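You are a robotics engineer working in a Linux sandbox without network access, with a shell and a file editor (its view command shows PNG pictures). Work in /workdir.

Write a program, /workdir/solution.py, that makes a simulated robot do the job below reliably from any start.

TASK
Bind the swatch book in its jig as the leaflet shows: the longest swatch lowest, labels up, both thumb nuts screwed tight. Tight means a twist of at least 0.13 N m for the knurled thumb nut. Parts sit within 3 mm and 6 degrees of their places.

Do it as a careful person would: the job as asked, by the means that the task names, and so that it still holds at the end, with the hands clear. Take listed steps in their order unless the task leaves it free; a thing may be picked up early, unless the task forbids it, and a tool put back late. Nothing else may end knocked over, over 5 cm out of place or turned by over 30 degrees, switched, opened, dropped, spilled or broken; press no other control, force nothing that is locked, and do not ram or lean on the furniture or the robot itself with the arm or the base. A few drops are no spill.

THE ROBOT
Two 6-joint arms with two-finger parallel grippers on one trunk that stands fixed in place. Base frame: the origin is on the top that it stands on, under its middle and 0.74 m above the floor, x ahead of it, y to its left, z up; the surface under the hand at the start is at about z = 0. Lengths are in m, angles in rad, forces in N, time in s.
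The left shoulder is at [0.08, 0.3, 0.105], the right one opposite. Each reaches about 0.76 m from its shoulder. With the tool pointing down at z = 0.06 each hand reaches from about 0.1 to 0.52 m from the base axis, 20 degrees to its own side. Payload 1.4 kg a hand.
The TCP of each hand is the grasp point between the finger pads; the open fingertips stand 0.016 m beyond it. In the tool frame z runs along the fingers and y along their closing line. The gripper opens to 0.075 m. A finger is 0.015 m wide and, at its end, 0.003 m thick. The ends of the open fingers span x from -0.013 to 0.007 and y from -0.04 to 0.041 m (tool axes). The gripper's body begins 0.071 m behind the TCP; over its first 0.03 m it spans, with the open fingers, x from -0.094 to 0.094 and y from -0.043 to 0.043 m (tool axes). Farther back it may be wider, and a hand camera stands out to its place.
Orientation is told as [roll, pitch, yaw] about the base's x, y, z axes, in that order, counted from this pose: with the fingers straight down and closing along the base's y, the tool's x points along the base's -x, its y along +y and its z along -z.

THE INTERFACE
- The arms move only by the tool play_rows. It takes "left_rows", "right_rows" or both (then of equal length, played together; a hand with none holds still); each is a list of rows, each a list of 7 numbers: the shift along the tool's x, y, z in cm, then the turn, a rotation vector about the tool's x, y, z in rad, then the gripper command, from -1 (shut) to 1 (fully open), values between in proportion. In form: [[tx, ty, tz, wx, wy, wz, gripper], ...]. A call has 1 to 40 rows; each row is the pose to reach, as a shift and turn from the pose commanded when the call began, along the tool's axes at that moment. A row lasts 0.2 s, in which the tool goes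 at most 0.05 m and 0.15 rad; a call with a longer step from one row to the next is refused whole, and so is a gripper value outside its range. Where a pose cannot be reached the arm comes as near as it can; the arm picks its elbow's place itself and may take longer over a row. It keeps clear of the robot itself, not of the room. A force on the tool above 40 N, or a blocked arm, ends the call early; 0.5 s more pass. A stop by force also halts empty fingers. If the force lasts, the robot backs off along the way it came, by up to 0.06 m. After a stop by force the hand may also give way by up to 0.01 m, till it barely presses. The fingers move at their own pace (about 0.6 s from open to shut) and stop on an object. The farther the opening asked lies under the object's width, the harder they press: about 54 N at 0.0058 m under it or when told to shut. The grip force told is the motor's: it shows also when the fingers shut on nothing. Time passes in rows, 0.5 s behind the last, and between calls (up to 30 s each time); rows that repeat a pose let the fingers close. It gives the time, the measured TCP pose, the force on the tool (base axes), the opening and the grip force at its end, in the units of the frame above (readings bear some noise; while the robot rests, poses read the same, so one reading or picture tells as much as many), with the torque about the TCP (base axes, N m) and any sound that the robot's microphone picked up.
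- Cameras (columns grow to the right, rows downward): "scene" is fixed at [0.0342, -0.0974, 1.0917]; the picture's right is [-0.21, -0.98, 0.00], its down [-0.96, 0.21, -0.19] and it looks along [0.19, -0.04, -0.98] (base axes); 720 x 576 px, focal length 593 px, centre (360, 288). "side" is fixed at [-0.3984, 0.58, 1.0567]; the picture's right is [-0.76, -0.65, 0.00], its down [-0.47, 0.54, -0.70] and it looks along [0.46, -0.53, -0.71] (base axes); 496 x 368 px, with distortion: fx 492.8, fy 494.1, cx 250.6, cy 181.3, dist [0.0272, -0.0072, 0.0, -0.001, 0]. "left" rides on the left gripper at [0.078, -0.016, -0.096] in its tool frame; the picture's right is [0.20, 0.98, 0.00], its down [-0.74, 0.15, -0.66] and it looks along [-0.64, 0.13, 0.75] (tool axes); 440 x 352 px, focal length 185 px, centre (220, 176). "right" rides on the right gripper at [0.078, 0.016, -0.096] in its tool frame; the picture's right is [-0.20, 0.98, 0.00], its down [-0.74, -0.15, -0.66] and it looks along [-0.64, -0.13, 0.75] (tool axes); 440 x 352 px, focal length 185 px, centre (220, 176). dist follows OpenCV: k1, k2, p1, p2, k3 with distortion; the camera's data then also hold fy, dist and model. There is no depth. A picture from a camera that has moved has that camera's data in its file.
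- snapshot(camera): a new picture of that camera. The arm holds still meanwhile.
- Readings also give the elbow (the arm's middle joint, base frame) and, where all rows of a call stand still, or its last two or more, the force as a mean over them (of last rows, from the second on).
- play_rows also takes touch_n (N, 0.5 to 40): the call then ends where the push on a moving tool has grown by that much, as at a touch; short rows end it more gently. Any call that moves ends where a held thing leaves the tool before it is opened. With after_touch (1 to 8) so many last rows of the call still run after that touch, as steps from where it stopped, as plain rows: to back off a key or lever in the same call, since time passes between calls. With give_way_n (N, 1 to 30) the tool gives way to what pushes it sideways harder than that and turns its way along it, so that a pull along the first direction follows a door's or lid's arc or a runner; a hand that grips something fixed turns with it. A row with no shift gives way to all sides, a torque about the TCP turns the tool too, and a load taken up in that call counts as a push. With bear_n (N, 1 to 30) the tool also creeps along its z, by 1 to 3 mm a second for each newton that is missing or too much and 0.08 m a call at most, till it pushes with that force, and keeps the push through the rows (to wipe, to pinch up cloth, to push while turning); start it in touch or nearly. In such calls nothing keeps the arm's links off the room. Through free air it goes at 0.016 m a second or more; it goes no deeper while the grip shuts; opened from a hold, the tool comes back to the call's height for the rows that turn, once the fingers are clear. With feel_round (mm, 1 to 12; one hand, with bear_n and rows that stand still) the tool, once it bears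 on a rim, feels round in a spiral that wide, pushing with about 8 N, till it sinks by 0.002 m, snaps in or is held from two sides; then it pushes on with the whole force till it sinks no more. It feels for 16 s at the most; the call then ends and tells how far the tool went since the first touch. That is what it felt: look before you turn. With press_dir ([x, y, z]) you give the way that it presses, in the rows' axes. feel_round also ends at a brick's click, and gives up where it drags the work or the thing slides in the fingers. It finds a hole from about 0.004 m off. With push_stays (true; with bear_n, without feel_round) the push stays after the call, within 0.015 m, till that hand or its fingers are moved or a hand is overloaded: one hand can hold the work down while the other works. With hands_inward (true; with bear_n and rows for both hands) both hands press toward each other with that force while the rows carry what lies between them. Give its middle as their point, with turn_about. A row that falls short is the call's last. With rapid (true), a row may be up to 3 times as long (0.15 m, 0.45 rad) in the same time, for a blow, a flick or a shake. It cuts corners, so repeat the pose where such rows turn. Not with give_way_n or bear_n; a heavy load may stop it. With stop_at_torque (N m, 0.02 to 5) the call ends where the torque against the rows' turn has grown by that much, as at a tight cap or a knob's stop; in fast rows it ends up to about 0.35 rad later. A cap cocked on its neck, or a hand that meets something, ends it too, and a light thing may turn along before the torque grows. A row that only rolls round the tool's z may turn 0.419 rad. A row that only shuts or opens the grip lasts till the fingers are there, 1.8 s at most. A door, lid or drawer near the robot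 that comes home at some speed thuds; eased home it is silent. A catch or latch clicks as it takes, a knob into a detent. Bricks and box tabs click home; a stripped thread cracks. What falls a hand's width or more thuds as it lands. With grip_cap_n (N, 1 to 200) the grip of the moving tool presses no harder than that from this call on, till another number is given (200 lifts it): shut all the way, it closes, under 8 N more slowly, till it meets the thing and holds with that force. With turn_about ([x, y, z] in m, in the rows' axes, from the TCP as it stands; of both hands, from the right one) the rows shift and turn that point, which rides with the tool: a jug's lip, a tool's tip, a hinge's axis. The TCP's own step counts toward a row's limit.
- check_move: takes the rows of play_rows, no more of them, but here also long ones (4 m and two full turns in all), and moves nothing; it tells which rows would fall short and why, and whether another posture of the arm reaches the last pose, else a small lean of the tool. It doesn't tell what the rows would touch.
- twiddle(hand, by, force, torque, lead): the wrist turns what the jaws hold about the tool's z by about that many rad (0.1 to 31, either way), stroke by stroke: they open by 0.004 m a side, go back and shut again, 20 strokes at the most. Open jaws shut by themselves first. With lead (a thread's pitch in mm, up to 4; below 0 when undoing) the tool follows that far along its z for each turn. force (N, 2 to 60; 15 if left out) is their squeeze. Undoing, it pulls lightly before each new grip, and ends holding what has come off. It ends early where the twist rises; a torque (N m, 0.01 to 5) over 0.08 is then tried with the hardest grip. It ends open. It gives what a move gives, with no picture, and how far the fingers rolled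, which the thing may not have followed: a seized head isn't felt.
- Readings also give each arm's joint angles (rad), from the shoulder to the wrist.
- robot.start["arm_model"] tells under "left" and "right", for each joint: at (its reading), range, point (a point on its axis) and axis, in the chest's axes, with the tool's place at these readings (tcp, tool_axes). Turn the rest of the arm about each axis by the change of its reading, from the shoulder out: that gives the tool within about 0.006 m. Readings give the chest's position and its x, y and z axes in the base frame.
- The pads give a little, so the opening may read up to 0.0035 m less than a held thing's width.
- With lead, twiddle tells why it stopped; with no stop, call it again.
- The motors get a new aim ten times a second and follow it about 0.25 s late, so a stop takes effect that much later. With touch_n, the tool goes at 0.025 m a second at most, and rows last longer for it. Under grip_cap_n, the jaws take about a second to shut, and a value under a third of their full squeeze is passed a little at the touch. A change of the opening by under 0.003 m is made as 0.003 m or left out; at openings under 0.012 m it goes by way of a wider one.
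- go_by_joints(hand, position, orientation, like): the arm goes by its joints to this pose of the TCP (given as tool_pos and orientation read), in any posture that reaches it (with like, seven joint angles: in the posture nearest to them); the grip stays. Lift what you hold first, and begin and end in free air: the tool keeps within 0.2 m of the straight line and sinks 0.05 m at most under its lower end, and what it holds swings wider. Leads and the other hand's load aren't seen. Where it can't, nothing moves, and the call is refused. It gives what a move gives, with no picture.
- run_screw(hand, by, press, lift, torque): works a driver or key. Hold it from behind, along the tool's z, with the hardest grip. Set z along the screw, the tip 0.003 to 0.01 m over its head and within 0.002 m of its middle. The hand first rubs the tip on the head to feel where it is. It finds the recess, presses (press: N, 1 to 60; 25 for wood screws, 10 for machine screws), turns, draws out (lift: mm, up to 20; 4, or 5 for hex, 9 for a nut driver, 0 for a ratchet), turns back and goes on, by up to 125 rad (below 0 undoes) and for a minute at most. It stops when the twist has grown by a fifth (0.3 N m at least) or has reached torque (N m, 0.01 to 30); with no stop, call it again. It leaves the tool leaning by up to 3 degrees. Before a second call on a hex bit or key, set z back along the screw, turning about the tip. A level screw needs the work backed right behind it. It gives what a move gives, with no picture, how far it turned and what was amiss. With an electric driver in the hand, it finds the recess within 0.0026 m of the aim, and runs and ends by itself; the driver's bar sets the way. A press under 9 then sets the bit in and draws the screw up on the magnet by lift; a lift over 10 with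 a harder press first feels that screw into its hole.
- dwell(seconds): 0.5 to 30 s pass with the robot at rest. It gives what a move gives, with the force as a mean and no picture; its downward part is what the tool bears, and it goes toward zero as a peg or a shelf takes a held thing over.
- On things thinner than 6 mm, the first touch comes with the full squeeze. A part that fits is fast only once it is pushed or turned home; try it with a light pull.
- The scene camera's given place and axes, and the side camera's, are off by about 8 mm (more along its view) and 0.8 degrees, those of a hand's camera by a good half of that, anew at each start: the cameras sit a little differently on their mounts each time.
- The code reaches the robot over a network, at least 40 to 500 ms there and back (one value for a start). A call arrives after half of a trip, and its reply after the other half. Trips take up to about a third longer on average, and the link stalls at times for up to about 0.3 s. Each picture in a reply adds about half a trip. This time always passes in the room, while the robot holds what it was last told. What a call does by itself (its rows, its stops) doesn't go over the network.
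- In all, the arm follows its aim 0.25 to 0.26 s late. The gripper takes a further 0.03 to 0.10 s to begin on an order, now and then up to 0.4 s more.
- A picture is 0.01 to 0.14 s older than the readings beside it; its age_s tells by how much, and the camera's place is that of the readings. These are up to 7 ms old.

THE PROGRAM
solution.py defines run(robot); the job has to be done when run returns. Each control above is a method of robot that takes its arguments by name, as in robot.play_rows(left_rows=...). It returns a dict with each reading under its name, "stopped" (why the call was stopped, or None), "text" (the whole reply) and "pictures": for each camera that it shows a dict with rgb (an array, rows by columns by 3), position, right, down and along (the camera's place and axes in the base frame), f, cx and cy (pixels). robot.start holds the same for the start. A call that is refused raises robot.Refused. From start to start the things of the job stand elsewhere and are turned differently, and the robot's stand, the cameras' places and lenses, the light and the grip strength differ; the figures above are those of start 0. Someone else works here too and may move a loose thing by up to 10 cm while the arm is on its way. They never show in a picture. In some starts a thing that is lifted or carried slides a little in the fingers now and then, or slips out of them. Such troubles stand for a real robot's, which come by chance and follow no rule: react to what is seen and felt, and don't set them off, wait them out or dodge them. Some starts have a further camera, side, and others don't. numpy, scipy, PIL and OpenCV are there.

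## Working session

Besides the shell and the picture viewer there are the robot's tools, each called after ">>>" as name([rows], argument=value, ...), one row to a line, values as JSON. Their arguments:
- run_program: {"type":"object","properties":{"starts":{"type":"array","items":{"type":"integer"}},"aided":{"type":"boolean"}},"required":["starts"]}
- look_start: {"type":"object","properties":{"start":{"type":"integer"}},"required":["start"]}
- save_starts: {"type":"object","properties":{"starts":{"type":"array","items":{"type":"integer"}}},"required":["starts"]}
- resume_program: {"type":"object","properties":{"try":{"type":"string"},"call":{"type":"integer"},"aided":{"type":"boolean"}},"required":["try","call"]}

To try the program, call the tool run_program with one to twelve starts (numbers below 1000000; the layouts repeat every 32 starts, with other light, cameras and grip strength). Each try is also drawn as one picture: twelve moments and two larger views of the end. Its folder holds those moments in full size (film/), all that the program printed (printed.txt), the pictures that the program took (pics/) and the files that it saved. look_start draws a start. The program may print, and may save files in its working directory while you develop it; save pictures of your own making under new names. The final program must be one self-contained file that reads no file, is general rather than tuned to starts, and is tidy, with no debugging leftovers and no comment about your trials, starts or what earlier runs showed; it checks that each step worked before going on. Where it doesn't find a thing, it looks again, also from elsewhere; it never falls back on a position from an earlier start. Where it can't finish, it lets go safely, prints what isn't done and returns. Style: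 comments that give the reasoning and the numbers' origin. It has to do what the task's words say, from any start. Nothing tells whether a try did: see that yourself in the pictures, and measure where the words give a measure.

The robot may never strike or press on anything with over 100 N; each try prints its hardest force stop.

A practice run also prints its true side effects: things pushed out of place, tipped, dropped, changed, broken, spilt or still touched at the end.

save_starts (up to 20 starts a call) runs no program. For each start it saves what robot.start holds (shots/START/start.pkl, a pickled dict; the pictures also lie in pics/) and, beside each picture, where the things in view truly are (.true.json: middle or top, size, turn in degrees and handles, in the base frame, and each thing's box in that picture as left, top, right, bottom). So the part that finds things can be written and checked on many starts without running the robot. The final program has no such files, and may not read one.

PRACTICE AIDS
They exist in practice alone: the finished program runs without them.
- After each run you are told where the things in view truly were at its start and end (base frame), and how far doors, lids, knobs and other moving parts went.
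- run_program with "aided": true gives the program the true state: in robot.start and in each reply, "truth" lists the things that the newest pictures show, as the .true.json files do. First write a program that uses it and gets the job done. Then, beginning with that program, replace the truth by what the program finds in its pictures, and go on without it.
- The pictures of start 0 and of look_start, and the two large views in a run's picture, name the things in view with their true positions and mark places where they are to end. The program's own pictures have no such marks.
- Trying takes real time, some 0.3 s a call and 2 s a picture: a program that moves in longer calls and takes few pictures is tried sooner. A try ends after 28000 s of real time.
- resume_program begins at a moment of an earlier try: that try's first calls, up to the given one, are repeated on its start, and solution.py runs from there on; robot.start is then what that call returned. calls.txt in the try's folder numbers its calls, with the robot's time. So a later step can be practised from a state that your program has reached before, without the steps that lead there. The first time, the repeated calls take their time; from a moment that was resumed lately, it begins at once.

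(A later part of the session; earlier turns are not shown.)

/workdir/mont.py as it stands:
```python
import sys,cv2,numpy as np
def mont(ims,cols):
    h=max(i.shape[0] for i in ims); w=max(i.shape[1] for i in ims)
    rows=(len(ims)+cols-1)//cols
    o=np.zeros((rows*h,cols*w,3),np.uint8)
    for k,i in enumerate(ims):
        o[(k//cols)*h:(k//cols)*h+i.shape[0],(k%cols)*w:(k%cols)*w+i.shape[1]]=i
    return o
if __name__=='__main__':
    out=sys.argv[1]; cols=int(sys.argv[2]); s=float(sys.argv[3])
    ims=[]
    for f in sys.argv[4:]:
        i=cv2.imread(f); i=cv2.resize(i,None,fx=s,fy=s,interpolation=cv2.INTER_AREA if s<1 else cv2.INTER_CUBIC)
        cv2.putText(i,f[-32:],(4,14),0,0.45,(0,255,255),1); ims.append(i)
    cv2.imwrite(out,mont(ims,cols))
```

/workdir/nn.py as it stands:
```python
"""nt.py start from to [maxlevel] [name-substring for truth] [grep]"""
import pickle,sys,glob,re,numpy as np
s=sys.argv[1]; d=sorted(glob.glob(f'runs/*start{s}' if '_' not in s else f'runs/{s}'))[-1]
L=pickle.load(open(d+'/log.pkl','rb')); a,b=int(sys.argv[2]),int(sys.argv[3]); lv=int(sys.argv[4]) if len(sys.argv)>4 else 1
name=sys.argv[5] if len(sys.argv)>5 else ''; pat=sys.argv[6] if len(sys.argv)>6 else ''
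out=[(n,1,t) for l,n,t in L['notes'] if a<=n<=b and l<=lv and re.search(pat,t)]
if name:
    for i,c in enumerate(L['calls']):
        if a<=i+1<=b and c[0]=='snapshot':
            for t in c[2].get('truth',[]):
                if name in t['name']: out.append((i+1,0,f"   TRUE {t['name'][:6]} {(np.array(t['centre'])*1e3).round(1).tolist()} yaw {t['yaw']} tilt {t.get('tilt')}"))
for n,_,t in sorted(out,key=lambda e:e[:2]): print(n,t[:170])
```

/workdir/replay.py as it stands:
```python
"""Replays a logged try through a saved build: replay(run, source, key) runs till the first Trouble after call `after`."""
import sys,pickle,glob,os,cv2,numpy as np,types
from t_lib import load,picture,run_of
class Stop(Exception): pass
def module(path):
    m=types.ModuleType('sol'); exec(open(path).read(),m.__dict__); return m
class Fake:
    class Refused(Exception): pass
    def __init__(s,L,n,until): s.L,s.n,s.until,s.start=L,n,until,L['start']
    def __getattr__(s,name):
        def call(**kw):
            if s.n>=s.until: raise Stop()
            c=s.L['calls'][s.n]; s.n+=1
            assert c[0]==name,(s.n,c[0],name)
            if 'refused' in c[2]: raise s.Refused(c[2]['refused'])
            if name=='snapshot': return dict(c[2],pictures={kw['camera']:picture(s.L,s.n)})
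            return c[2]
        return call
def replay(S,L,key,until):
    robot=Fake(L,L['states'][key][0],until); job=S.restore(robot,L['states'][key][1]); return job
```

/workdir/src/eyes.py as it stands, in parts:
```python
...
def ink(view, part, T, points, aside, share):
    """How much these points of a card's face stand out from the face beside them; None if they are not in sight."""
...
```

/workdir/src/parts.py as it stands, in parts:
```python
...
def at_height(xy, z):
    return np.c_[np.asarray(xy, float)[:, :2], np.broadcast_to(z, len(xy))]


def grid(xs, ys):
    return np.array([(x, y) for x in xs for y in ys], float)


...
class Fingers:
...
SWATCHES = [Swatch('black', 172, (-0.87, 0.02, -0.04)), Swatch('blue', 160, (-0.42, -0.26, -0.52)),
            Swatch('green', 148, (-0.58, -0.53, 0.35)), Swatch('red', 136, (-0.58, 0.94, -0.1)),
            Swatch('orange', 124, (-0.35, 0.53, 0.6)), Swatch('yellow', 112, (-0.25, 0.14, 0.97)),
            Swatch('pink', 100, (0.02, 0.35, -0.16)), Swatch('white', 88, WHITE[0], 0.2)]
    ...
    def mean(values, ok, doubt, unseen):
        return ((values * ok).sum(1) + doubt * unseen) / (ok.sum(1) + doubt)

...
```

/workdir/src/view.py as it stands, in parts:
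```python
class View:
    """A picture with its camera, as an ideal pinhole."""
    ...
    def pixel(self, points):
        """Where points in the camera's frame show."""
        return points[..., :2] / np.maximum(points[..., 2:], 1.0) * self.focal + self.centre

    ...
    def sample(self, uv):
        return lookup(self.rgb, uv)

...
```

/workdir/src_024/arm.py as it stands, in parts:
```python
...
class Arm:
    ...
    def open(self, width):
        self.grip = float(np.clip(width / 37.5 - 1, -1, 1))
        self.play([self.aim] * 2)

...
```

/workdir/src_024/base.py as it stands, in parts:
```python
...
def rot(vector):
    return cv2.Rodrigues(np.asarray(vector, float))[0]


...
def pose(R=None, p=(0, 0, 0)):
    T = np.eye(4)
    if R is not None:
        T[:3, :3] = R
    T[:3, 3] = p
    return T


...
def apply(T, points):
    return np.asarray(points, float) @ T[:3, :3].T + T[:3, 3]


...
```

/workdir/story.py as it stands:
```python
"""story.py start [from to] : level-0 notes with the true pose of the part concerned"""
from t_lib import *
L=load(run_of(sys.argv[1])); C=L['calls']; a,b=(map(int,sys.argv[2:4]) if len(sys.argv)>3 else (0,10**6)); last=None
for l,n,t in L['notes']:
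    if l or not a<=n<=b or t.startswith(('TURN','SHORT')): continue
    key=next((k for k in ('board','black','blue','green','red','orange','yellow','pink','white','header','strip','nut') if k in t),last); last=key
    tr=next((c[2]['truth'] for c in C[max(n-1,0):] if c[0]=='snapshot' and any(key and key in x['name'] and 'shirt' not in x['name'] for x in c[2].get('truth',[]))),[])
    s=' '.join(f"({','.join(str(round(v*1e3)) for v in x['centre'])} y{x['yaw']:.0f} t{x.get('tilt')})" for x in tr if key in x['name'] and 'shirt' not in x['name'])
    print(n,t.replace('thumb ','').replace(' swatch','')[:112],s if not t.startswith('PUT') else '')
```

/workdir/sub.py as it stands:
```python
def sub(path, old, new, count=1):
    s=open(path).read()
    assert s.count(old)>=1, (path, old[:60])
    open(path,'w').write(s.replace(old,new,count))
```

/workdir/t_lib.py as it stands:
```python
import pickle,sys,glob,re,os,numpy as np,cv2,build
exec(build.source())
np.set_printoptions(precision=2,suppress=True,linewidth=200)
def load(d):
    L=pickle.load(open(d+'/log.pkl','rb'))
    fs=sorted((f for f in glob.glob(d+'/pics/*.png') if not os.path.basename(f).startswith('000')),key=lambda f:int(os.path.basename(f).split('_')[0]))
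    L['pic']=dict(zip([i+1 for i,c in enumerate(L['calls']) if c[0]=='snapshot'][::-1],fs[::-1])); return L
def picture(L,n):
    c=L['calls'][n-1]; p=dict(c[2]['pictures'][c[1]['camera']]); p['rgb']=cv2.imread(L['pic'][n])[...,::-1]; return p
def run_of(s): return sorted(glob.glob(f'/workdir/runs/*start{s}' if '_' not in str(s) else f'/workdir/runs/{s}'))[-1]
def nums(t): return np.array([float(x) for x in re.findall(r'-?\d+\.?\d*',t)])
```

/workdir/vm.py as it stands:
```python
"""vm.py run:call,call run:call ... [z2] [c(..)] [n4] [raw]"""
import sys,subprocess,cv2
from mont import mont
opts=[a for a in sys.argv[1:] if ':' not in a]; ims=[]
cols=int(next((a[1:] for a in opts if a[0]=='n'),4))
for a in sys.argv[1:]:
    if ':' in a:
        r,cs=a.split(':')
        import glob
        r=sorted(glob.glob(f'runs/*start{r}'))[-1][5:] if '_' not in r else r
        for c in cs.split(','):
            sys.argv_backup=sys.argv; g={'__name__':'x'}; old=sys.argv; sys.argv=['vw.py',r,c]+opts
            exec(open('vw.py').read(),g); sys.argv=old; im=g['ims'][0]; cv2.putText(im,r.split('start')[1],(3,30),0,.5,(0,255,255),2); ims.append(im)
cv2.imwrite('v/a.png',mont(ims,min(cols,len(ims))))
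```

View /workdir/v/a.png

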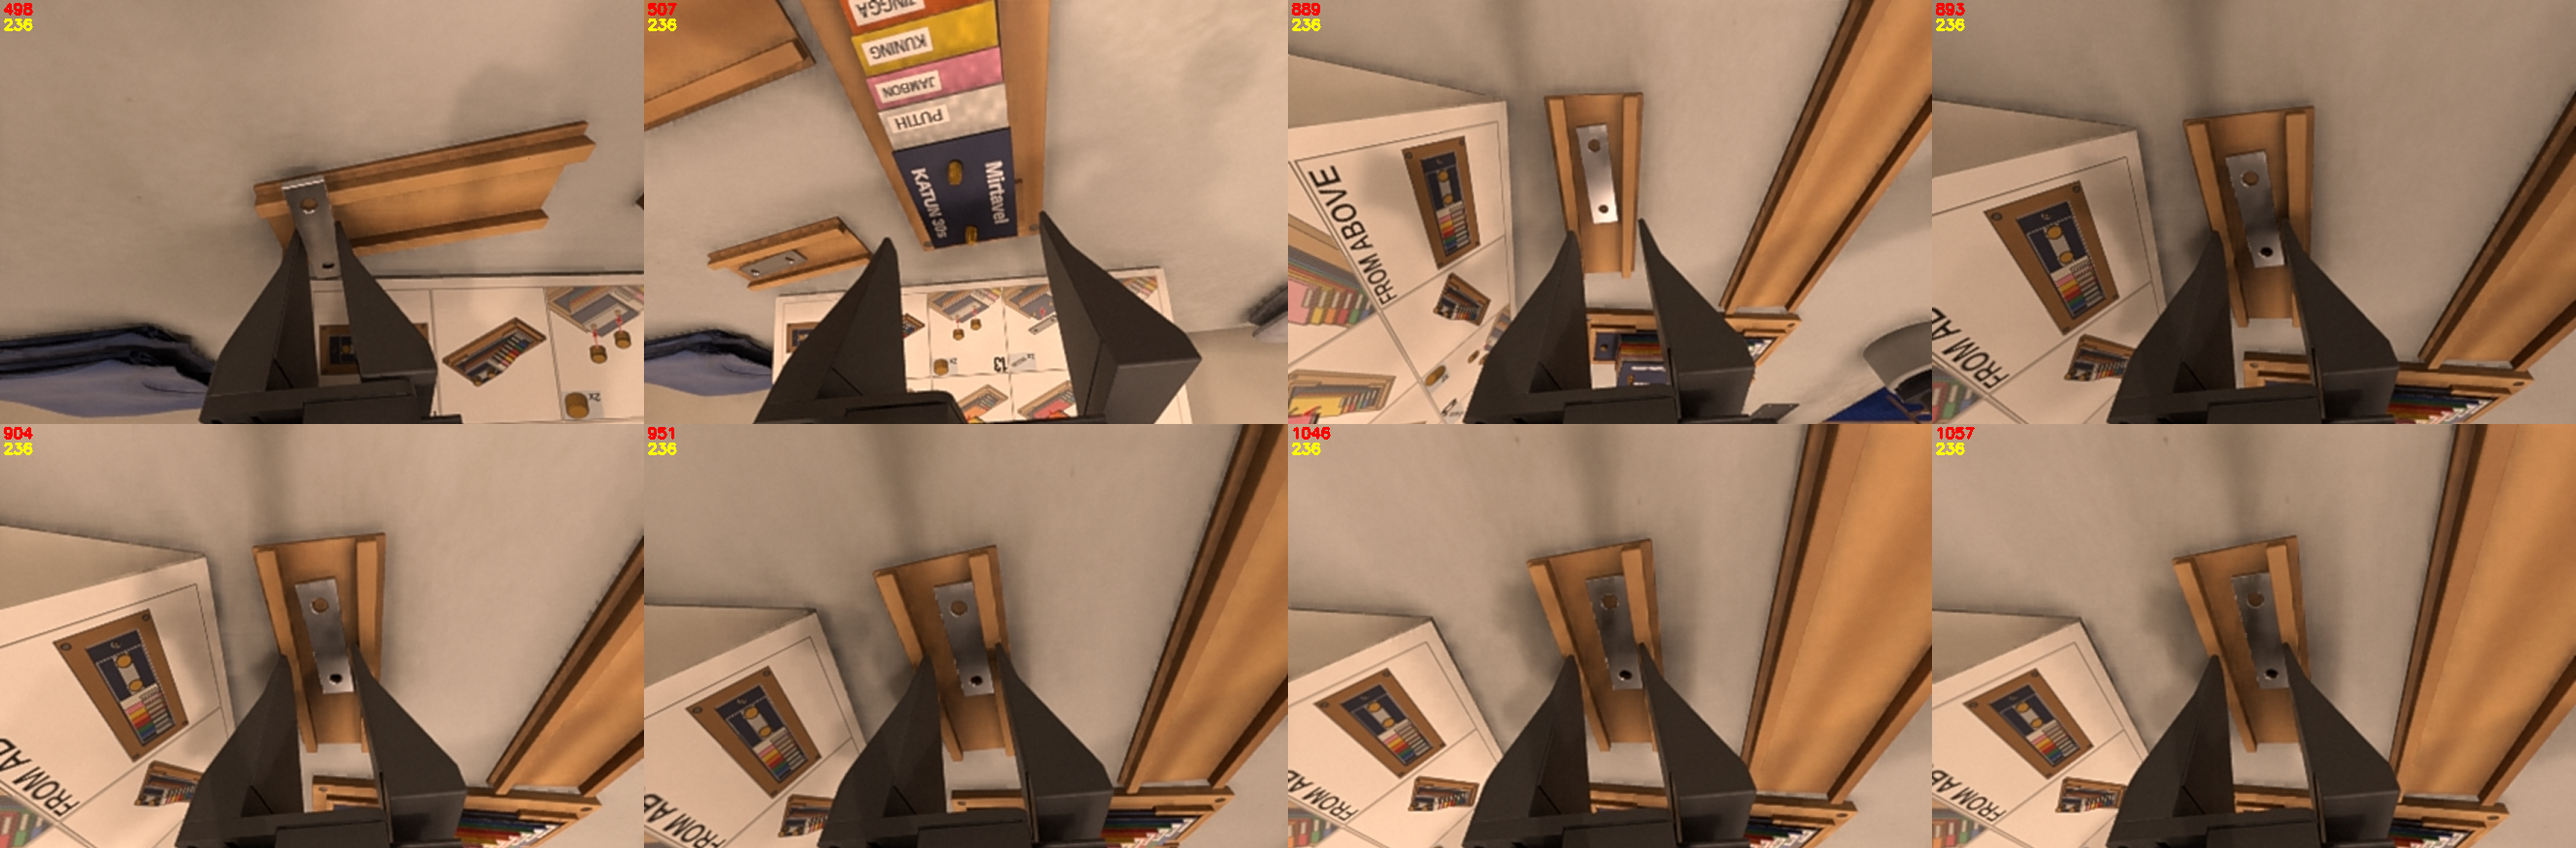

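View /workdir/v/b.png

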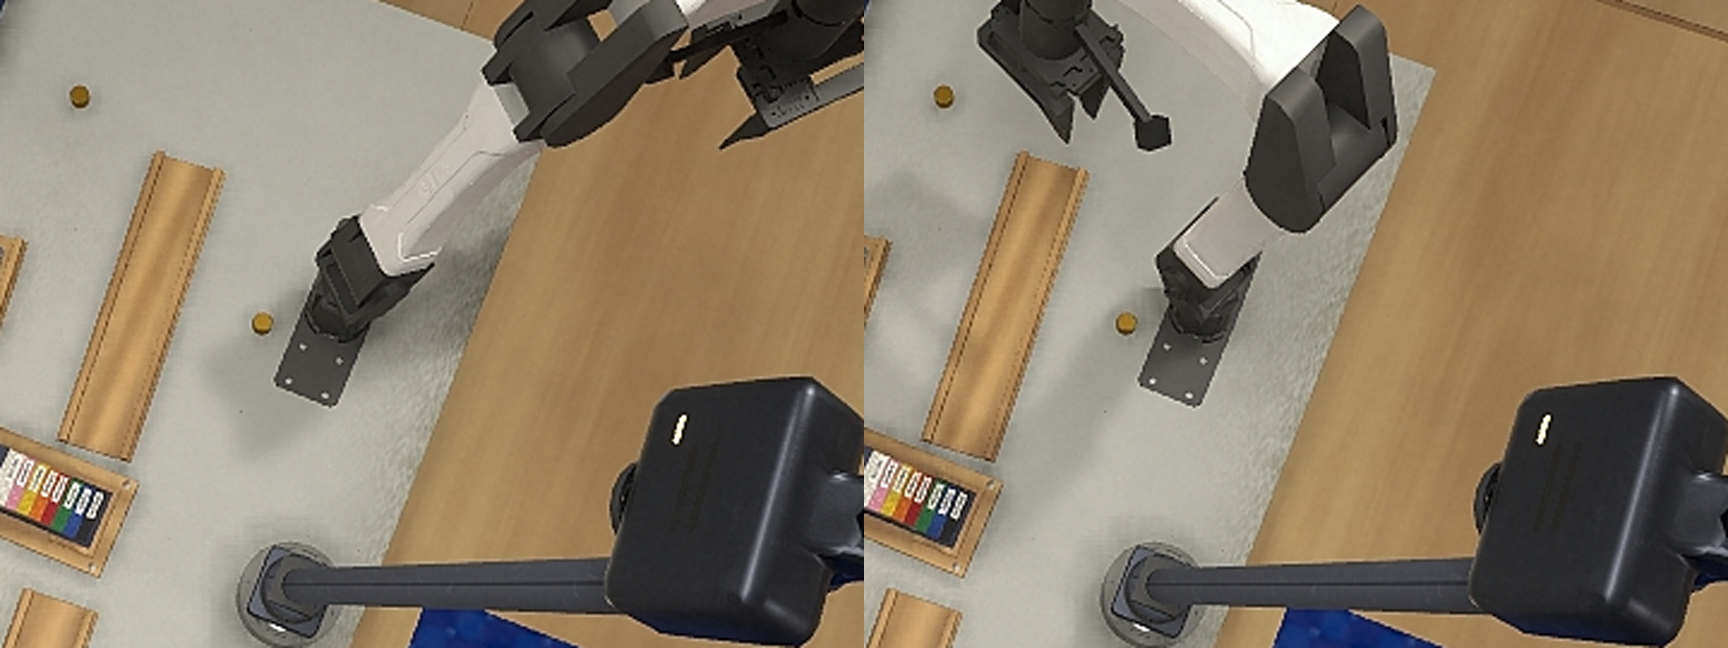

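```bash
cd /workdir && python nn.py 239 0 14 1 "" "scene|jig" | cut -c1-170; python nn.py 239 600 900 1 "" "scene|TROUBLE" | cut -c1-170 | head -50; python - <<'E'
import cv2
from t_lib import *
L=load(run_of(239))
ss=[n for n in sorted(L['pic']) if L['calls'][n-1][1]['camera']=='scene']; print(ss[:20])
a=cv2.imread(L['pic'][ss[1]]); b=cv2.imread(L['pic'][ss[5]])
cv2.imwrite('v/b.png',np.hstack([cv2.resize(x,None,fx=1.4,fy=1.4,interpolation=cv2.INTER_CUBIC) for x in (a,b)]))
E
python - <<'E'
import json,glob
for s in (15,47,79,207,239,271):
    for f in glob.glob(f'/workdir/shots/{s}/**/*scene*.true.json',recursive=True):
        j=json.load(open(f)); j=j if isinstance(j,list) else j.get('things',j)
        print(s,[(t.get('centre') or t.get('middle')) for t in j if 'nut' in t['name']])
E
```

```text
11 jig 0.70 [308.9 204.6 0.00] -0.01 leaflet [193.5 65.8 2.1]
12 scene scene blue swatch 0.79 [316.3 411.4 12.0] -0.00 in sight 1.00
12 scene scene green swatch 0.82 [304.7 580.4 12.0] -0.01 in sight 1.00
12 scene scene red swatch 0.77 [278.4 78.3 12.0] 0.10 in sight 1.00
12 scene scene orange swatch 0.76 [291.2 496.1 12.0] -0.01 in sight 1.00
12 scene scene yellow swatch 0.74 [291.7 -177.9 12.0] 0.10 in sight 1.00
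12 scene scene pink swatch 0.78 [279.2 324.6 12.0] -0.02 in sight 1.00
12 scene scene back board 0.78 [400.3 384.0 -0.00] -1.74 in sight 1.00
12 scene scene black swatch 0.73 [307.3 -93.2 12.0] 0.10 in sight 1.00
12 scene scene white swatch 0.81 [125.6 137.8 8.0] -1.53 in sight 1.00
12 scene scene header card 0.80 [400.1 68.8 12.0] -0.08 in sight 1.00
12 scene scene binding strip 0.87 [393.1 -12.0 12.0] -0.07 in sight 1.00
12 scene scene first thumb nut 0.81 [434.2 -279.3 -0.00] -0.00 in sight 1.00
12 scene scene second thumb nut 0.31 [393.2 200.2 0.00] 0.00 in sight 1.00
607 scene scene second thumb nut 0.28 [210.2 157.0 -0.00] -0.00 in sight 1.00
607 scene scene second thumb nut 0.28 [389.7 90.1 -0.00] -0.00 in sight 1.00
614 scene scene second thumb nut 0.28 [389.2 91.6 -0.00] -0.00 in sight 1.00
615 scene left arm second thumb nut 0.33 [297.6 512.6 -0.00] 0.00 in sight 1.00
616 scene right arm second thumb nut 0.25 [10.6 -805.4 0.00] 0.00 in sight 0.93
623 scene scene second thumb nut 0.30 [63.6 -758.2 -0.00] -0.00 in sight 1.00
624 scene left arm second thumb nut 0.44 [361.5 199.4 56.1] 0.00 in sight 0.89
649 TROUBLE the second thumb nut is not where it was
653 scene scene second thumb nut 0.34 [401.7 154.2 -0.00] 0.00 in sight 1.00
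653 scene scene second thumb nut 0.34 [401.7 154.2 -0.00] 0.00 in sight 1.00
660 scene scene second thumb nut 0.34 [401.6 154.2 -0.00] 0.00 in sight 1.00
661 scene left arm second thumb nut 0.32 [300.3 527.1 -0.00] 0.00 in sight 1.00
662 scene right arm second thumb nut 0.26 [-8.0 -465.3 -0.00] -0.00 in sight 1.00
669 scene scene second thumb nut 0.35 [279.8 226.1 56.1] 0.00 in sight 1.00
670 scene left arm second thumb nut 0.47 [362.0 198.7 56.1] 0.00 in sight 0.79
671 scene right arm second thumb nut 0.49 [283.0 -201.4 0.00] 0.00 in sight 1.00
678 scene scene second thumb nut 0.34 [402.6 154.7 -0.00] 0.00 in sight 1.00
679 scene left arm second thumb nut 0.42 [405.7 90.9 -0.00] -0.00 in sight 1.00
680 scene right arm second thumb nut 0.45 [384.2 162.7 0.00] 0.00 in sight 1.00
689 scene scene second thumb nut 0.34 [402.4 154.8 -0.00] 0.00 in sight 1.00
689 scene scene second thumb nut 0.34 [402.4 154.8 -0.00] 0.00 in sight 1.00
696 scene scene second thumb nut 0.34 [402.6 154.8 -0.00] 0.00 in sight 1.00
697 scene left arm second thumb nut 0.33 [242.3 476.3 -0.00] 0.00 in sight 0.79
698 scene right arm second thumb nut 0.27 [-7.4 -465.3 0.00] -0.00 in sight 1.00
705 scene scene second thumb nut 0.35 [279.8 226.1 56.1] 0.00 in sight 1.00
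706 scene left arm second thumb nut 0.40 [360.3 199.0 56.1] 0.00 in sight 0.93
707 scene right arm second thumb nut 0.50 [288.3 -210.6 0.00] 0.00 in sight 1.00
722 TROUBLE the second thumb nut is not where it was
726 scene scene second thumb nut 0.34 [245.9 -217.1 -0.00] 0.00 in sight 1.00
726 scene scene second thumb nut 0.34 [245.9 -217.1 -0.00] 0.00 in sight 1.00
733 scene scene second thumb nut 0.29 [521.7 -461.3 -0.00] 0.00 in sight 0.46
734 scene left arm second thumb nut 0.33 [301.0 528.7 -0.00] 0.00 in sight 1.00
735 scene right arm second thumb nut 0.26 [-8.4 -465.5 -0.00] 0.00 in sight 1.00
742 scene scene second thumb nut 0.32 [62.4 -761.5 -0.00] 0.00 in sight 1.00
743 scene left arm second thumb nut 0.43 [361.1 199.8 56.1] 0.00 in sight 0.75
744 scene right arm second thumb nut 0.38 [282.8 -201.8 0.00] 0.00 in sight 1.00
751 scene scene second thumb nut 0.33 [244.8 -215.7 -0.00] 0.00 in sight 1.00
752 scene left arm second thumb nut 0.43 [247.3 -212.9 -0.00] -0.00 in sight 1.00
753 scene right arm second thumb nut 0.50 [328.8 231.3 0.00] 0.00 in sight 1.00
762 scene scene second thumb nut 0.35 [245.8 -216.3 -0.00] 0.00 in sight 1.00
762 scene scene second thumb nut 0.35 [245.8 -216.3 -0.00] 0.00 in sight 1.00
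769 scene scene second thumb nut 0.29 [379.6 -28.4 -0.00] 0.00 in sight 1.00
770 scene left arm second thumb nut 0.33 [297.5 592.4 -0.00] 0.00 in sight 1.00
771 scene right arm second thumb nut 0.28 [-7.6 -465.0 0.00] -0.00 in sight 1.00
778 scene scene second thumb nut 0.35 [245.6 -216.0 -0.00] 0.00 in sight 1.00
779 scene left arm second thumb nut 0.38 [359.6 199.9 56.1] 0.00 in sight 0.71
780 scene right arm second thumb nut 0.40 [247.0 -215.8 0.00] 0.00 in sight 0.32
787 scene scene second thumb nut 0.33 [244.8 -216.0 -0.00] 0.00 in sight 1.00
788 scene left arm second thumb nut 0.43 [247.8 -212.4 -0.00] -0.00 in sight 1.00
813 TROUBLE the second thumb nut is not where it was
[11, 12, 222, 398, 571, 578, 587, 596, 607, 614, 623, 653, 660, 669, 678, 689, 696, 705, 716, 726]
15 [[0.038, -0.108, 0.007], [0.439, -0.276, 0.007]]
207 [[0.038, -0.108, 0.007], [0.439, -0.276, 0.007]]
239 [[0.038, -0.108, 0.007], [0.439, -0.276, 0.007]]
271 [[0.038, -0.108, 0.007], [0.439, -0.276, 0.007]]
```

View /workdir/v/b.png

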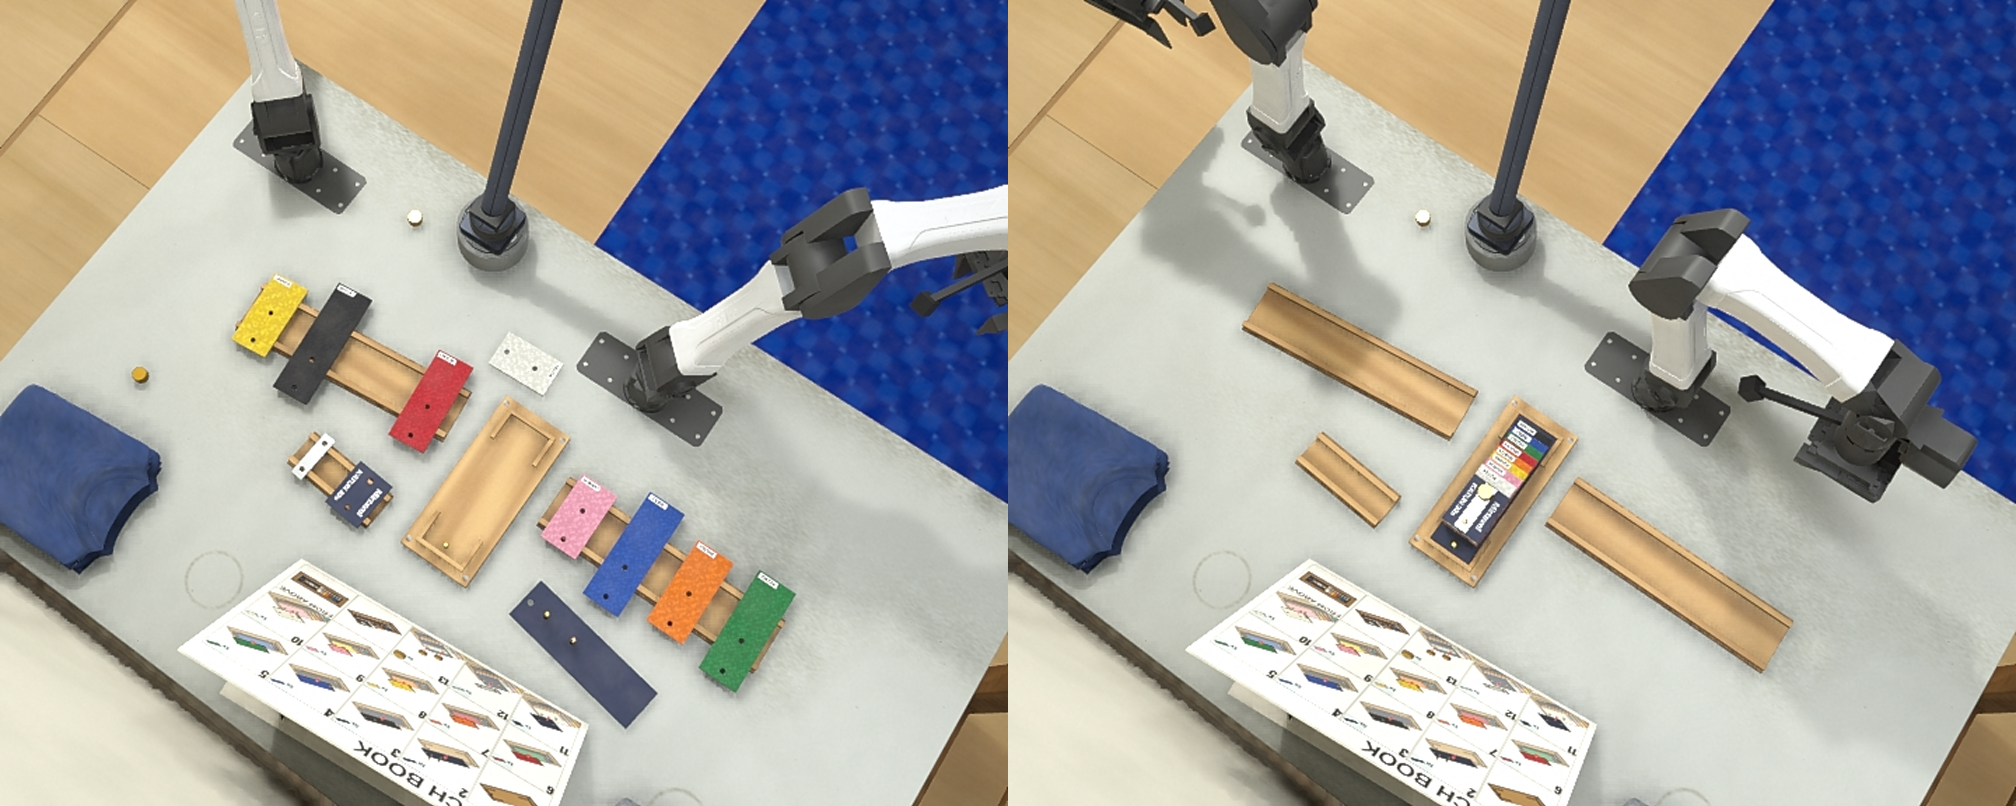

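```bash
cd /workdir && for s in 19 246; do echo == $s; python story.py $s 0 470 | grep -E "white" | cut -c1-200; python nn.py $s 0 470 1 "" "ink|scene scene white" | cut -c1-120; done; for s in 89 114 94 22 236 240 267 19 239 246 112; do python - <<E
from t_lib import *
L=load(run_of($s))
last={}
for c in L['calls']:
    for t in c[2].get('truth',[]): last[t['name']+(str(round(t['centre'][0],2)) if 0 else '')]=t
print($s,[(k[:5],t.get('tilt')) for k,t in last.items() if ('card' in k or 'strip' in k) and t.get('tilt',0)>3])
E
done
```

```text
== 19
13 PICK white left cost 27.8 G 0.00 0.00 slant False tip False spot [320.0 100.0 1.05] (317,203,12 y-53 t0)
19 TROUBLE there is no room for the fingers beside the white (317,203,12 y-53 t0)
23 DRAG white left [-44.0 -23.8 -0.00] (317,203,12 y-53 t0)
42 PICK white left cost 27.8 G -50.0 0.00 slant False tip False spot [340.0 320.0 -1.57] (299,188,12 y-53 t0)
48 POSTURE white Swatch 1.71 False (299,188,12 y-53 t0)
48 TROUBLE the white lies another way than it seemed (299,188,12 y-53 t0)
52 PICK white left cost 29.0 G -52.5 30.0 slant False tip True spot [120.0 560.0 -0.52] (299,188,12 y-53 t0)
344 PICK white left cost 0.10 G 0.00 -0.00 flip False (122,561,2 y-119 t180)
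350 POSTURE white Swatch 1.71 False (122,561,2 y-119 t180)
350 TROUBLE the white lies another way than it seemed (122,561,2 y-119 t180)
354 PICK white left cost 2.4 G -52.5 30.0 slant False tip True spot [400.0 380.0 -1.57] (122,561,2 y-119 t180)
362 TROUBLE the white is not where it was (144,653,2 y-112 t180)
368 PICK white left cost 0.30 G 0.00 -0.00 flip False (144,653,2 y-112 t180)
374 POSTURE white Swatch 1.71 False (144,653,2 y-112 t180)
374 TROUBLE the white lies another way than it seemed (144,653,2 y-112 t180)
378 PICK white left cost 2.6 G -52.5 30.0 slant False tip True spot [400.0 380.0 -1.57] (144,653,2 y-112 t180)
410 PICK white left cost 0.10 G 0.00 -0.00 flip False (408,385,2 y2 t0)
439 PUT white [1.45 0.21 -0.10 0.07 0.03 0.35] 
12 scene scene pink swatch 0.76 [269.2 359.9 12.0] -0.14 in sight 1.00
12 scene scene white swatch 0.86 [338.1 225.2 8.0] 0.64 in sight 1.00
41 scene scene white swatch 0.94 [305.9 203.0 8.0] 0.65 in sight 1.00
48   ink 0.13
313 PICK pink swatch left cost 0.00 G 0.00 -0.00 flip False
316   find pink swatch score 0.86 0.79 agree 0.96 0.96 off [-0.43 1.13 -0.22 0.45 -0.50 -0.11]
318   find pink swatch score 0.80 0.73 agree 0.89 0.89 off [0.05 0.10 -0.52 0.59 0.04 -0.01]
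320   find pink swatch score 0.72 0.63 agree 0.86 0.86 off [0.15 0.37 0.19 1.13 -0.29 0.39]
322   find pink swatch score 0.73 0.64 agree 0.92 0.92 off [-0.58 0.50 0.20 0.49 0.30 0.25]
325   find pink swatch score 0.72 0.63 agree 0.88 0.87 off [-0.37 0.07 0.21 0.14 -0.30 0.25]
330   find pink swatch score 0.76 0.67 agree 0.93 0.93 off [-0.24 0.00 0.10 -0.54 -0.33 0.01]
333   find pink swatch score 0.77 0.67 agree 0.83 0.83 off [-0.16 -0.02 0.19 -0.05 0.38 0.06]
335 PUT pink swatch [-0.74 0.11 -1.77 0.03 0.66 0.03]
340   find pink swatch score 0.85 0.78 agree 0.87 0.87 off [-0.31 -0.06 -0.80 0.31 0.61 0.05]
340   in place pink swatch off [-0.31 -0.06 -0.80 0.31 0.61 0.05]
344 scene scene white swatch 0.90 [113.8 570.6 8.0] 2.6 in sight 1.00
350   ink 0.08
368 scene scene white swatch 0.88 [137.1 660.1 8.0] 2.7 in sight 1.00
374   ink 0.07
410 scene scene white swatch 0.89 [399.1 392.2 8.0] 1.57 in sight 1.00
416   ink 0.19
418   ink 0.22
420   ink 0.26
422   ink 0.26
447   ink 0.95
449   ink 1.03
451   ink 1.03
456   ink 1.02
== 246
320 PICK white right cost 0.00 G 0.00 -0.00 flip False (420,-540,2 y122 t0)
325 TROUBLE the white is not where it was (377,-488,2 y138 t0)
331 PICK white right cost 1.44 G -12.0 -0.00 flip False (377,-488,2 y138 t0)
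344 POSTURE white Swatch 1.71 False (377,-488,2 y138 t0)
344 TROUBLE the white lies another way than it seemed (377,-488,2 y138 t0)
348 PICK white right cost 2.9 G 35.5 30.0 slant False tip True spot [400.0 -40.0 -0.52] (377,-488,2 y138 t0)
381 PICK white right cost 0.64 G 0.00 -0.00 flip False (383,-32,2 y-118 t180)
394 POSTURE white Swatch 1.71 False (383,-32,2 y-118 t180)
394 TROUBLE the white lies another way than it seemed (383,-32,2 y-118 t180)
398 PICK white right cost 2.9 G 35.5 30.0 slant False tip True spot [440.0 -520.0 0.79] (383,-32,2 y-118 t180)
430 PICK white right cost 0.10 G 0.00 -0.00 flip False (438,-525,2 y136 t0)
456 PUT white [-0.57 -0.34 -1.13 0.27 -0.05 -0.29] 
12 scene scene pink swatch 0.76 [144.6 -80.0 12.0] -0.19 in sight 1.00
12 scene scene white swatch 0.83 [393.5 -528.1 8.0] -2.6 in sight 1.00
293 PICK pink swatch right cost 0.00 G 0.00 -0.00 flip False
296   find pink swatch score 0.82 0.76 agree 0.97 0.97 off [0.31 0.41 0.68 -0.27 0.05 -0.28]
298   find pink swatch score 0.76 0.70 agree 0.85 0.85 off [-0.02 0.10 0.37 -0.99 0.49 -0.18]
300   find pink swatch score 0.73 0.66 agree 0.85 0.85 off [0.27 0.17 0.51 -0.41 0.44 -0.13]
303   find pink swatch score 0.70 0.62 agree 0.84 0.84 off [0.09 -0.04 0.42 -0.20 0.13 -0.10]
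308   find pink swatch score 0.76 0.68 agree 0.90 0.90 off [-0.19 -0.00 0.13 0.04 -0.17 0.02]
313   find pink swatch score 0.77 0.69 agree 0.87 0.87 off [-0.12 0.04 0.10 0.21 0.29 0.05]
315 PUT pink swatch [-0.49 -0.33 -0.20 -0.22 0.39 -0.15]
320   find pink swatch score 0.85 0.79 agree 0.89 0.86 off [-0.48 -0.51 -0.27 0.24 0.48 0.58]
320   in place pink swatch off [-0.48 -0.51 -0.27 0.24 0.48 0.58]
331 scene scene white swatch 0.89 [366.2 -493.3 8.0] -2.3 in sight 1.00
344   ink 0.11
381 scene scene white swatch 0.88 [383.3 -30.5 8.0] 2.6 in sight 1.00
394   ink 0.08
430 scene scene white swatch 0.91 [425.5 -531.4 8.0] -2.4 in sight 1.00
436   ink 0.14
438   ink 0.17
440   ink 0.19
464   ink 0.87
466   ink 0.86
468   ink 0.88
470   ink 0.86
89 []
114 []
94 []
22 []
236 []
240 []
267 []
19 []
239 []
246 []
112 []
```

```bash
cd /workdir && cat t_ink.py t_white.py | head -80; du -sh runs; df -h /workdir | tail -1; python vm.py 19:48,350,374,416,420 246:344,394,436,440 n5 raw z2
```

```text
from t_lib import *
W=SWATCHES[7]; out=[]
for d in sorted(glob.glob('runs/024_*')+glob.glob('runs/020_*')+glob.glob('runs/023_*')):
    L=load(d); G={}
    ns={n for l,n,t in L['notes'] if t.startswith('  find white')}
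    for n,tr in L['views']:
        if n not in ns: continue
        c=[t for t in tr if t[0]=='Swatch' and abs(t[5][:,0].min()-W.x0)<3]
        if not c: continue
        t=max(c,key=lambda t:t[2].mean()); 
        if t[2].mean()<.6: continue
        v=View(picture(L,n),[]); ok,r,p=cv2.solvePnP(t[5].astype(float),t[1].astype(float),v.K,None,flags=cv2.SOLVEPNP_SQPNP); T=pose(rot(r.ravel()),p.ravel())
        k=ink(v,W,T,*W.print)
        if k is None: continue
        a,b=v.pixel(apply(T,[[W.x0+5,-10,4],[W.x0+6,-10,4]])); out.append((np.linalg.norm(a-b),T[2,3],k,d[-11:],n))
out.sort(); r=np.array([o[:3] for o in out])
for lo,hi in zip((0,.4,.5,.6,.7,.8,.9,1,1.2,1.5),(.4,.5,.6,.7,.8,.9,1,1.2,1.5,9)):
    m=(r[:,0]>=lo)&(r[:,0]<hi)
    if m.any(): print(lo,hi,m.sum(),np.sort(r[m,2])[:7],np.median(r[m,2]).round(2),'z',r[m,1].min().round(),r[m,1].max().round())
print([o for o in out if o[3].startswith('023')][:6])
from replay import *
N=module('solution.py'); S=module('sol_020.py'); old=S.find_near
for d in sorted(glob.glob('runs/020_*')):
    L=load(d); job=replay(S,L,8,L['states'][9][0]); out=[]
    def find_near(view,part,T,C,slack,least=0.45):
        fit=old(view,part,T,C,slack,least)
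        if fit and sys._getframe(1).f_code.co_name=='see_lying' and part is S.ALL[8]:
            r=[]
            for sgn in (1,-1):
                pts=S.grid(part.x0+np.arange(4,8.6,0.75),sgn*np.arange(-21,-0.5,0.75))
                uv=view.pixel(S.apply(fit.T,[S.at_height(pts,4),S.at_height(pts+[10,0],4)])); a,b=S.lookup(view.tints,uv)
                dd=np.linalg.norm(a-b,axis=1)
                r.append('%.2f %.2f %.2f'%(np.percentile(dd,92),np.ptp(np.percentile(a[:,0],(4,96))),np.median(b[:,0])-np.percentile(a[:,0],8)))
            out.append(' / '.join(r))
        return fit
    S.find_near=find_near
    try: job.work()
    except (Stop,AssertionError): pass
    print(d[-2:],' | '.join(out[:4]),flush=True)
3.9G	runs
/dev/vda        252G  6.6G   75G   9% /
```

View /workdir/v/a.png

```text
read_image /workdir/v/a.png failed: ret.returncode=1, ret.stderr=b'convert: the picture is 4400x1160 pixels; each side may be at most 4096\n'
```

```bash
cd /workdir && cat > t_wlabel.py <<'E'
"""rectified pictures of the white swatch at every look"""
from t_lib import *
W=SWATCHES[7]; out=[]
for d in sorted(glob.glob('runs/030_*')+glob.glob('runs/024_*')+glob.glob('runs/020_*')+glob.glob('runs/023_*')+glob.glob('runs/019_*')):
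    try: L=load(d)
    except Exception as e: continue
    ns={n for l,n,t in L['notes'] if t.startswith('  find white')}
    for n,tr in L['views']:
        if n not in ns: continue
        c=[t for t in tr if t[0]=='Swatch' and len(t)>5 and abs(t[5][:,0].min()-W.x0)<3]
        if not c: continue
        t=max(c,key=lambda t:t[2].mean())
        if t[2].mean()<.6: continue
        tru=[x for x in L['calls'][n-1][2].get('truth',[]) if x['name'].startswith('white sw')]
        if not tru: continue
        p=picture(L,n); v=View(p,[]); ok,r,q=cv2.solvePnP(t[5].astype(float),t[1].astype(float),v.K,None,flags=cv2.SOLVEPNP_SQPNP); T=pose(rot(r.ravel()),q.ravel())
        a,b=v.pixel(apply(T,[[W.x0+5,-10,4],[W.x0+6,-10,4]]))
        out.append(dict(run=d[5:],n=n,T=T,res=np.linalg.norm(a-b),tilt=tru[0].get('tilt',0),z=tru[0]['centre'][2],pic={k:x for k,x in p.items()}))
pickle.dump(out,open('white.pkl','wb')); print(len(out),sum(o['tilt']>120 for o in out))
E
python t_wlabel.py; python - <<'E'
from t_lib import *
W=SWATCHES[7]; D=pickle.load(open('white.pkl','rb'))
def rect(o):
    v=View(o['pic'],[]); g=grid(np.arange(W.x0-3,W.x0+30,.25),np.arange(-30,30,.25))
    im=v.sample(v.pixel(apply(o['T'],at_height(g,4)))).reshape(132,240,3).astype(np.uint8)[...,::-1].copy()
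    k=ink(v,W,o['T'],*W.print)
    cv2.putText(im,f"{o['run'][9:]}:{o['n']} r{o['res']:.2f} k{k or 0:.2f} t{o['tilt']}",(2,126),0,.42,(0,0,255),1); return im,k
R=[(o,*rect(o)) for o in D if o['z']<0.02 and o['res']>.55]
R=[r for r in R if r[2] is not None]
up=sorted([r for r in R if r[0]['tilt']<120],key=lambda r:r[2])[:24]; dn=[r for r in R if r[0]['tilt']>120][:12]
from mont import mont
cv2.imwrite('v/a.png',mont([r[1] for r in up+dn],6))
E
```

```text
Traceback (most recent call last):
  File "/workdir/t_wlabel.py", line 16, in <module>
    p=picture(L,n); v=View(p,[]); ok,r,q=cv2.solvePnP(t[5].astype(float),t[1].astype(float),v.K,None,flags=cv2.SOLVEPNP_SQPNP); T=pose(rot(r.ravel()),q.ravel())
                      ~~~~^^^^^^
  File "<string>", line 146, in __init__
  File "<string>", line 162, in table_colour
IndexError: index -1 is out of bounds for axis 0 with size 0
Traceback (most recent call last):
  File "<stdin>", line 2, in <module>
FileNotFoundError: [Errno 2] No such file or directory: 'white.pkl'
```

View /workdir/v/a.png

```text
read_image /workdir/v/a.png failed: ret.returncode=1, ret.stderr=b'convert: the picture is 4400x1160 pixels; each side may be at most 4096\n'
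```

```bash
cd /workdir && python - <<'E'
from sub import sub
sub('t_wlabel.py',"p=picture(L,n); v=View(p,[]);","p=picture(L,n); cam=L['calls'][n-1][1]['camera']; G=greys(L,d,cam); v=View(p,G);")
sub('t_wlabel.py',"pic={k:x","G=list(G),pic={k:x")
open('t_lib.py','a').write('''
def greys(L,d,cam):
    G=L.setdefault('greys',{}).setdefault(cam,[])
    if not G:
        import json
        f=glob.glob(f'{d}/pics/000*{cam}*.png')
        if f:
            p=json.load(open(f[0][:-4]+'.json')); p['rgb']=cv2.imread(f[0])[...,::-1]; View(p,G)
        else:
            for n in sorted(L['pic'])[2:]:
                if L['calls'][n-1][1]['camera']==cam:
                    try: View(picture(L,n),G); break
                    except IndexError: pass
    return G
''')
E
ls runs/030_start19/pics | head -5; python t_wlabel.py; cat > t_wl2.py <<'E'
from t_lib import *
W=SWATCHES[7]; D=pickle.load(open('white.pkl','rb'))
def rect(o):
    v=View(o['pic'],list(o['G'])); g=grid(np.arange(W.x0-3,W.x0+30,.25),np.arange(-30,30,.25))
    im=v.sample(v.pixel(apply(o['T'],at_height(g,4)))).reshape(132,240,3).astype(np.uint8)[...,::-1].copy()
    k=ink(v,W,o['T'],*W.print)
    cv2.putText(im,f"{o['run'][9:]}:{o['n']} r{o['res']:.2f} k{k or 0:.2f} t{o['tilt']}",(2,126),0,.42,(0,0,255),1); return im,k
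R=[(o,*rect(o)) for o in D if o['z']<0.02 and o['res']>.55]
R=[r for r in R if r[2] is not None]
up=sorted([r for r in R if r[0]['tilt']<120],key=lambda r:r[2])[:24]; dn=[r for r in R if r[0]['tilt']>120][:12]
from mont import mont
cv2.imwrite('v/a.png',mont([r[1] for r in up+dn],6))
E
python t_wl2.py
```

```text
000_left.json
000_left.png
000_right.json
000_right.png
000_scene.json
668 18
```

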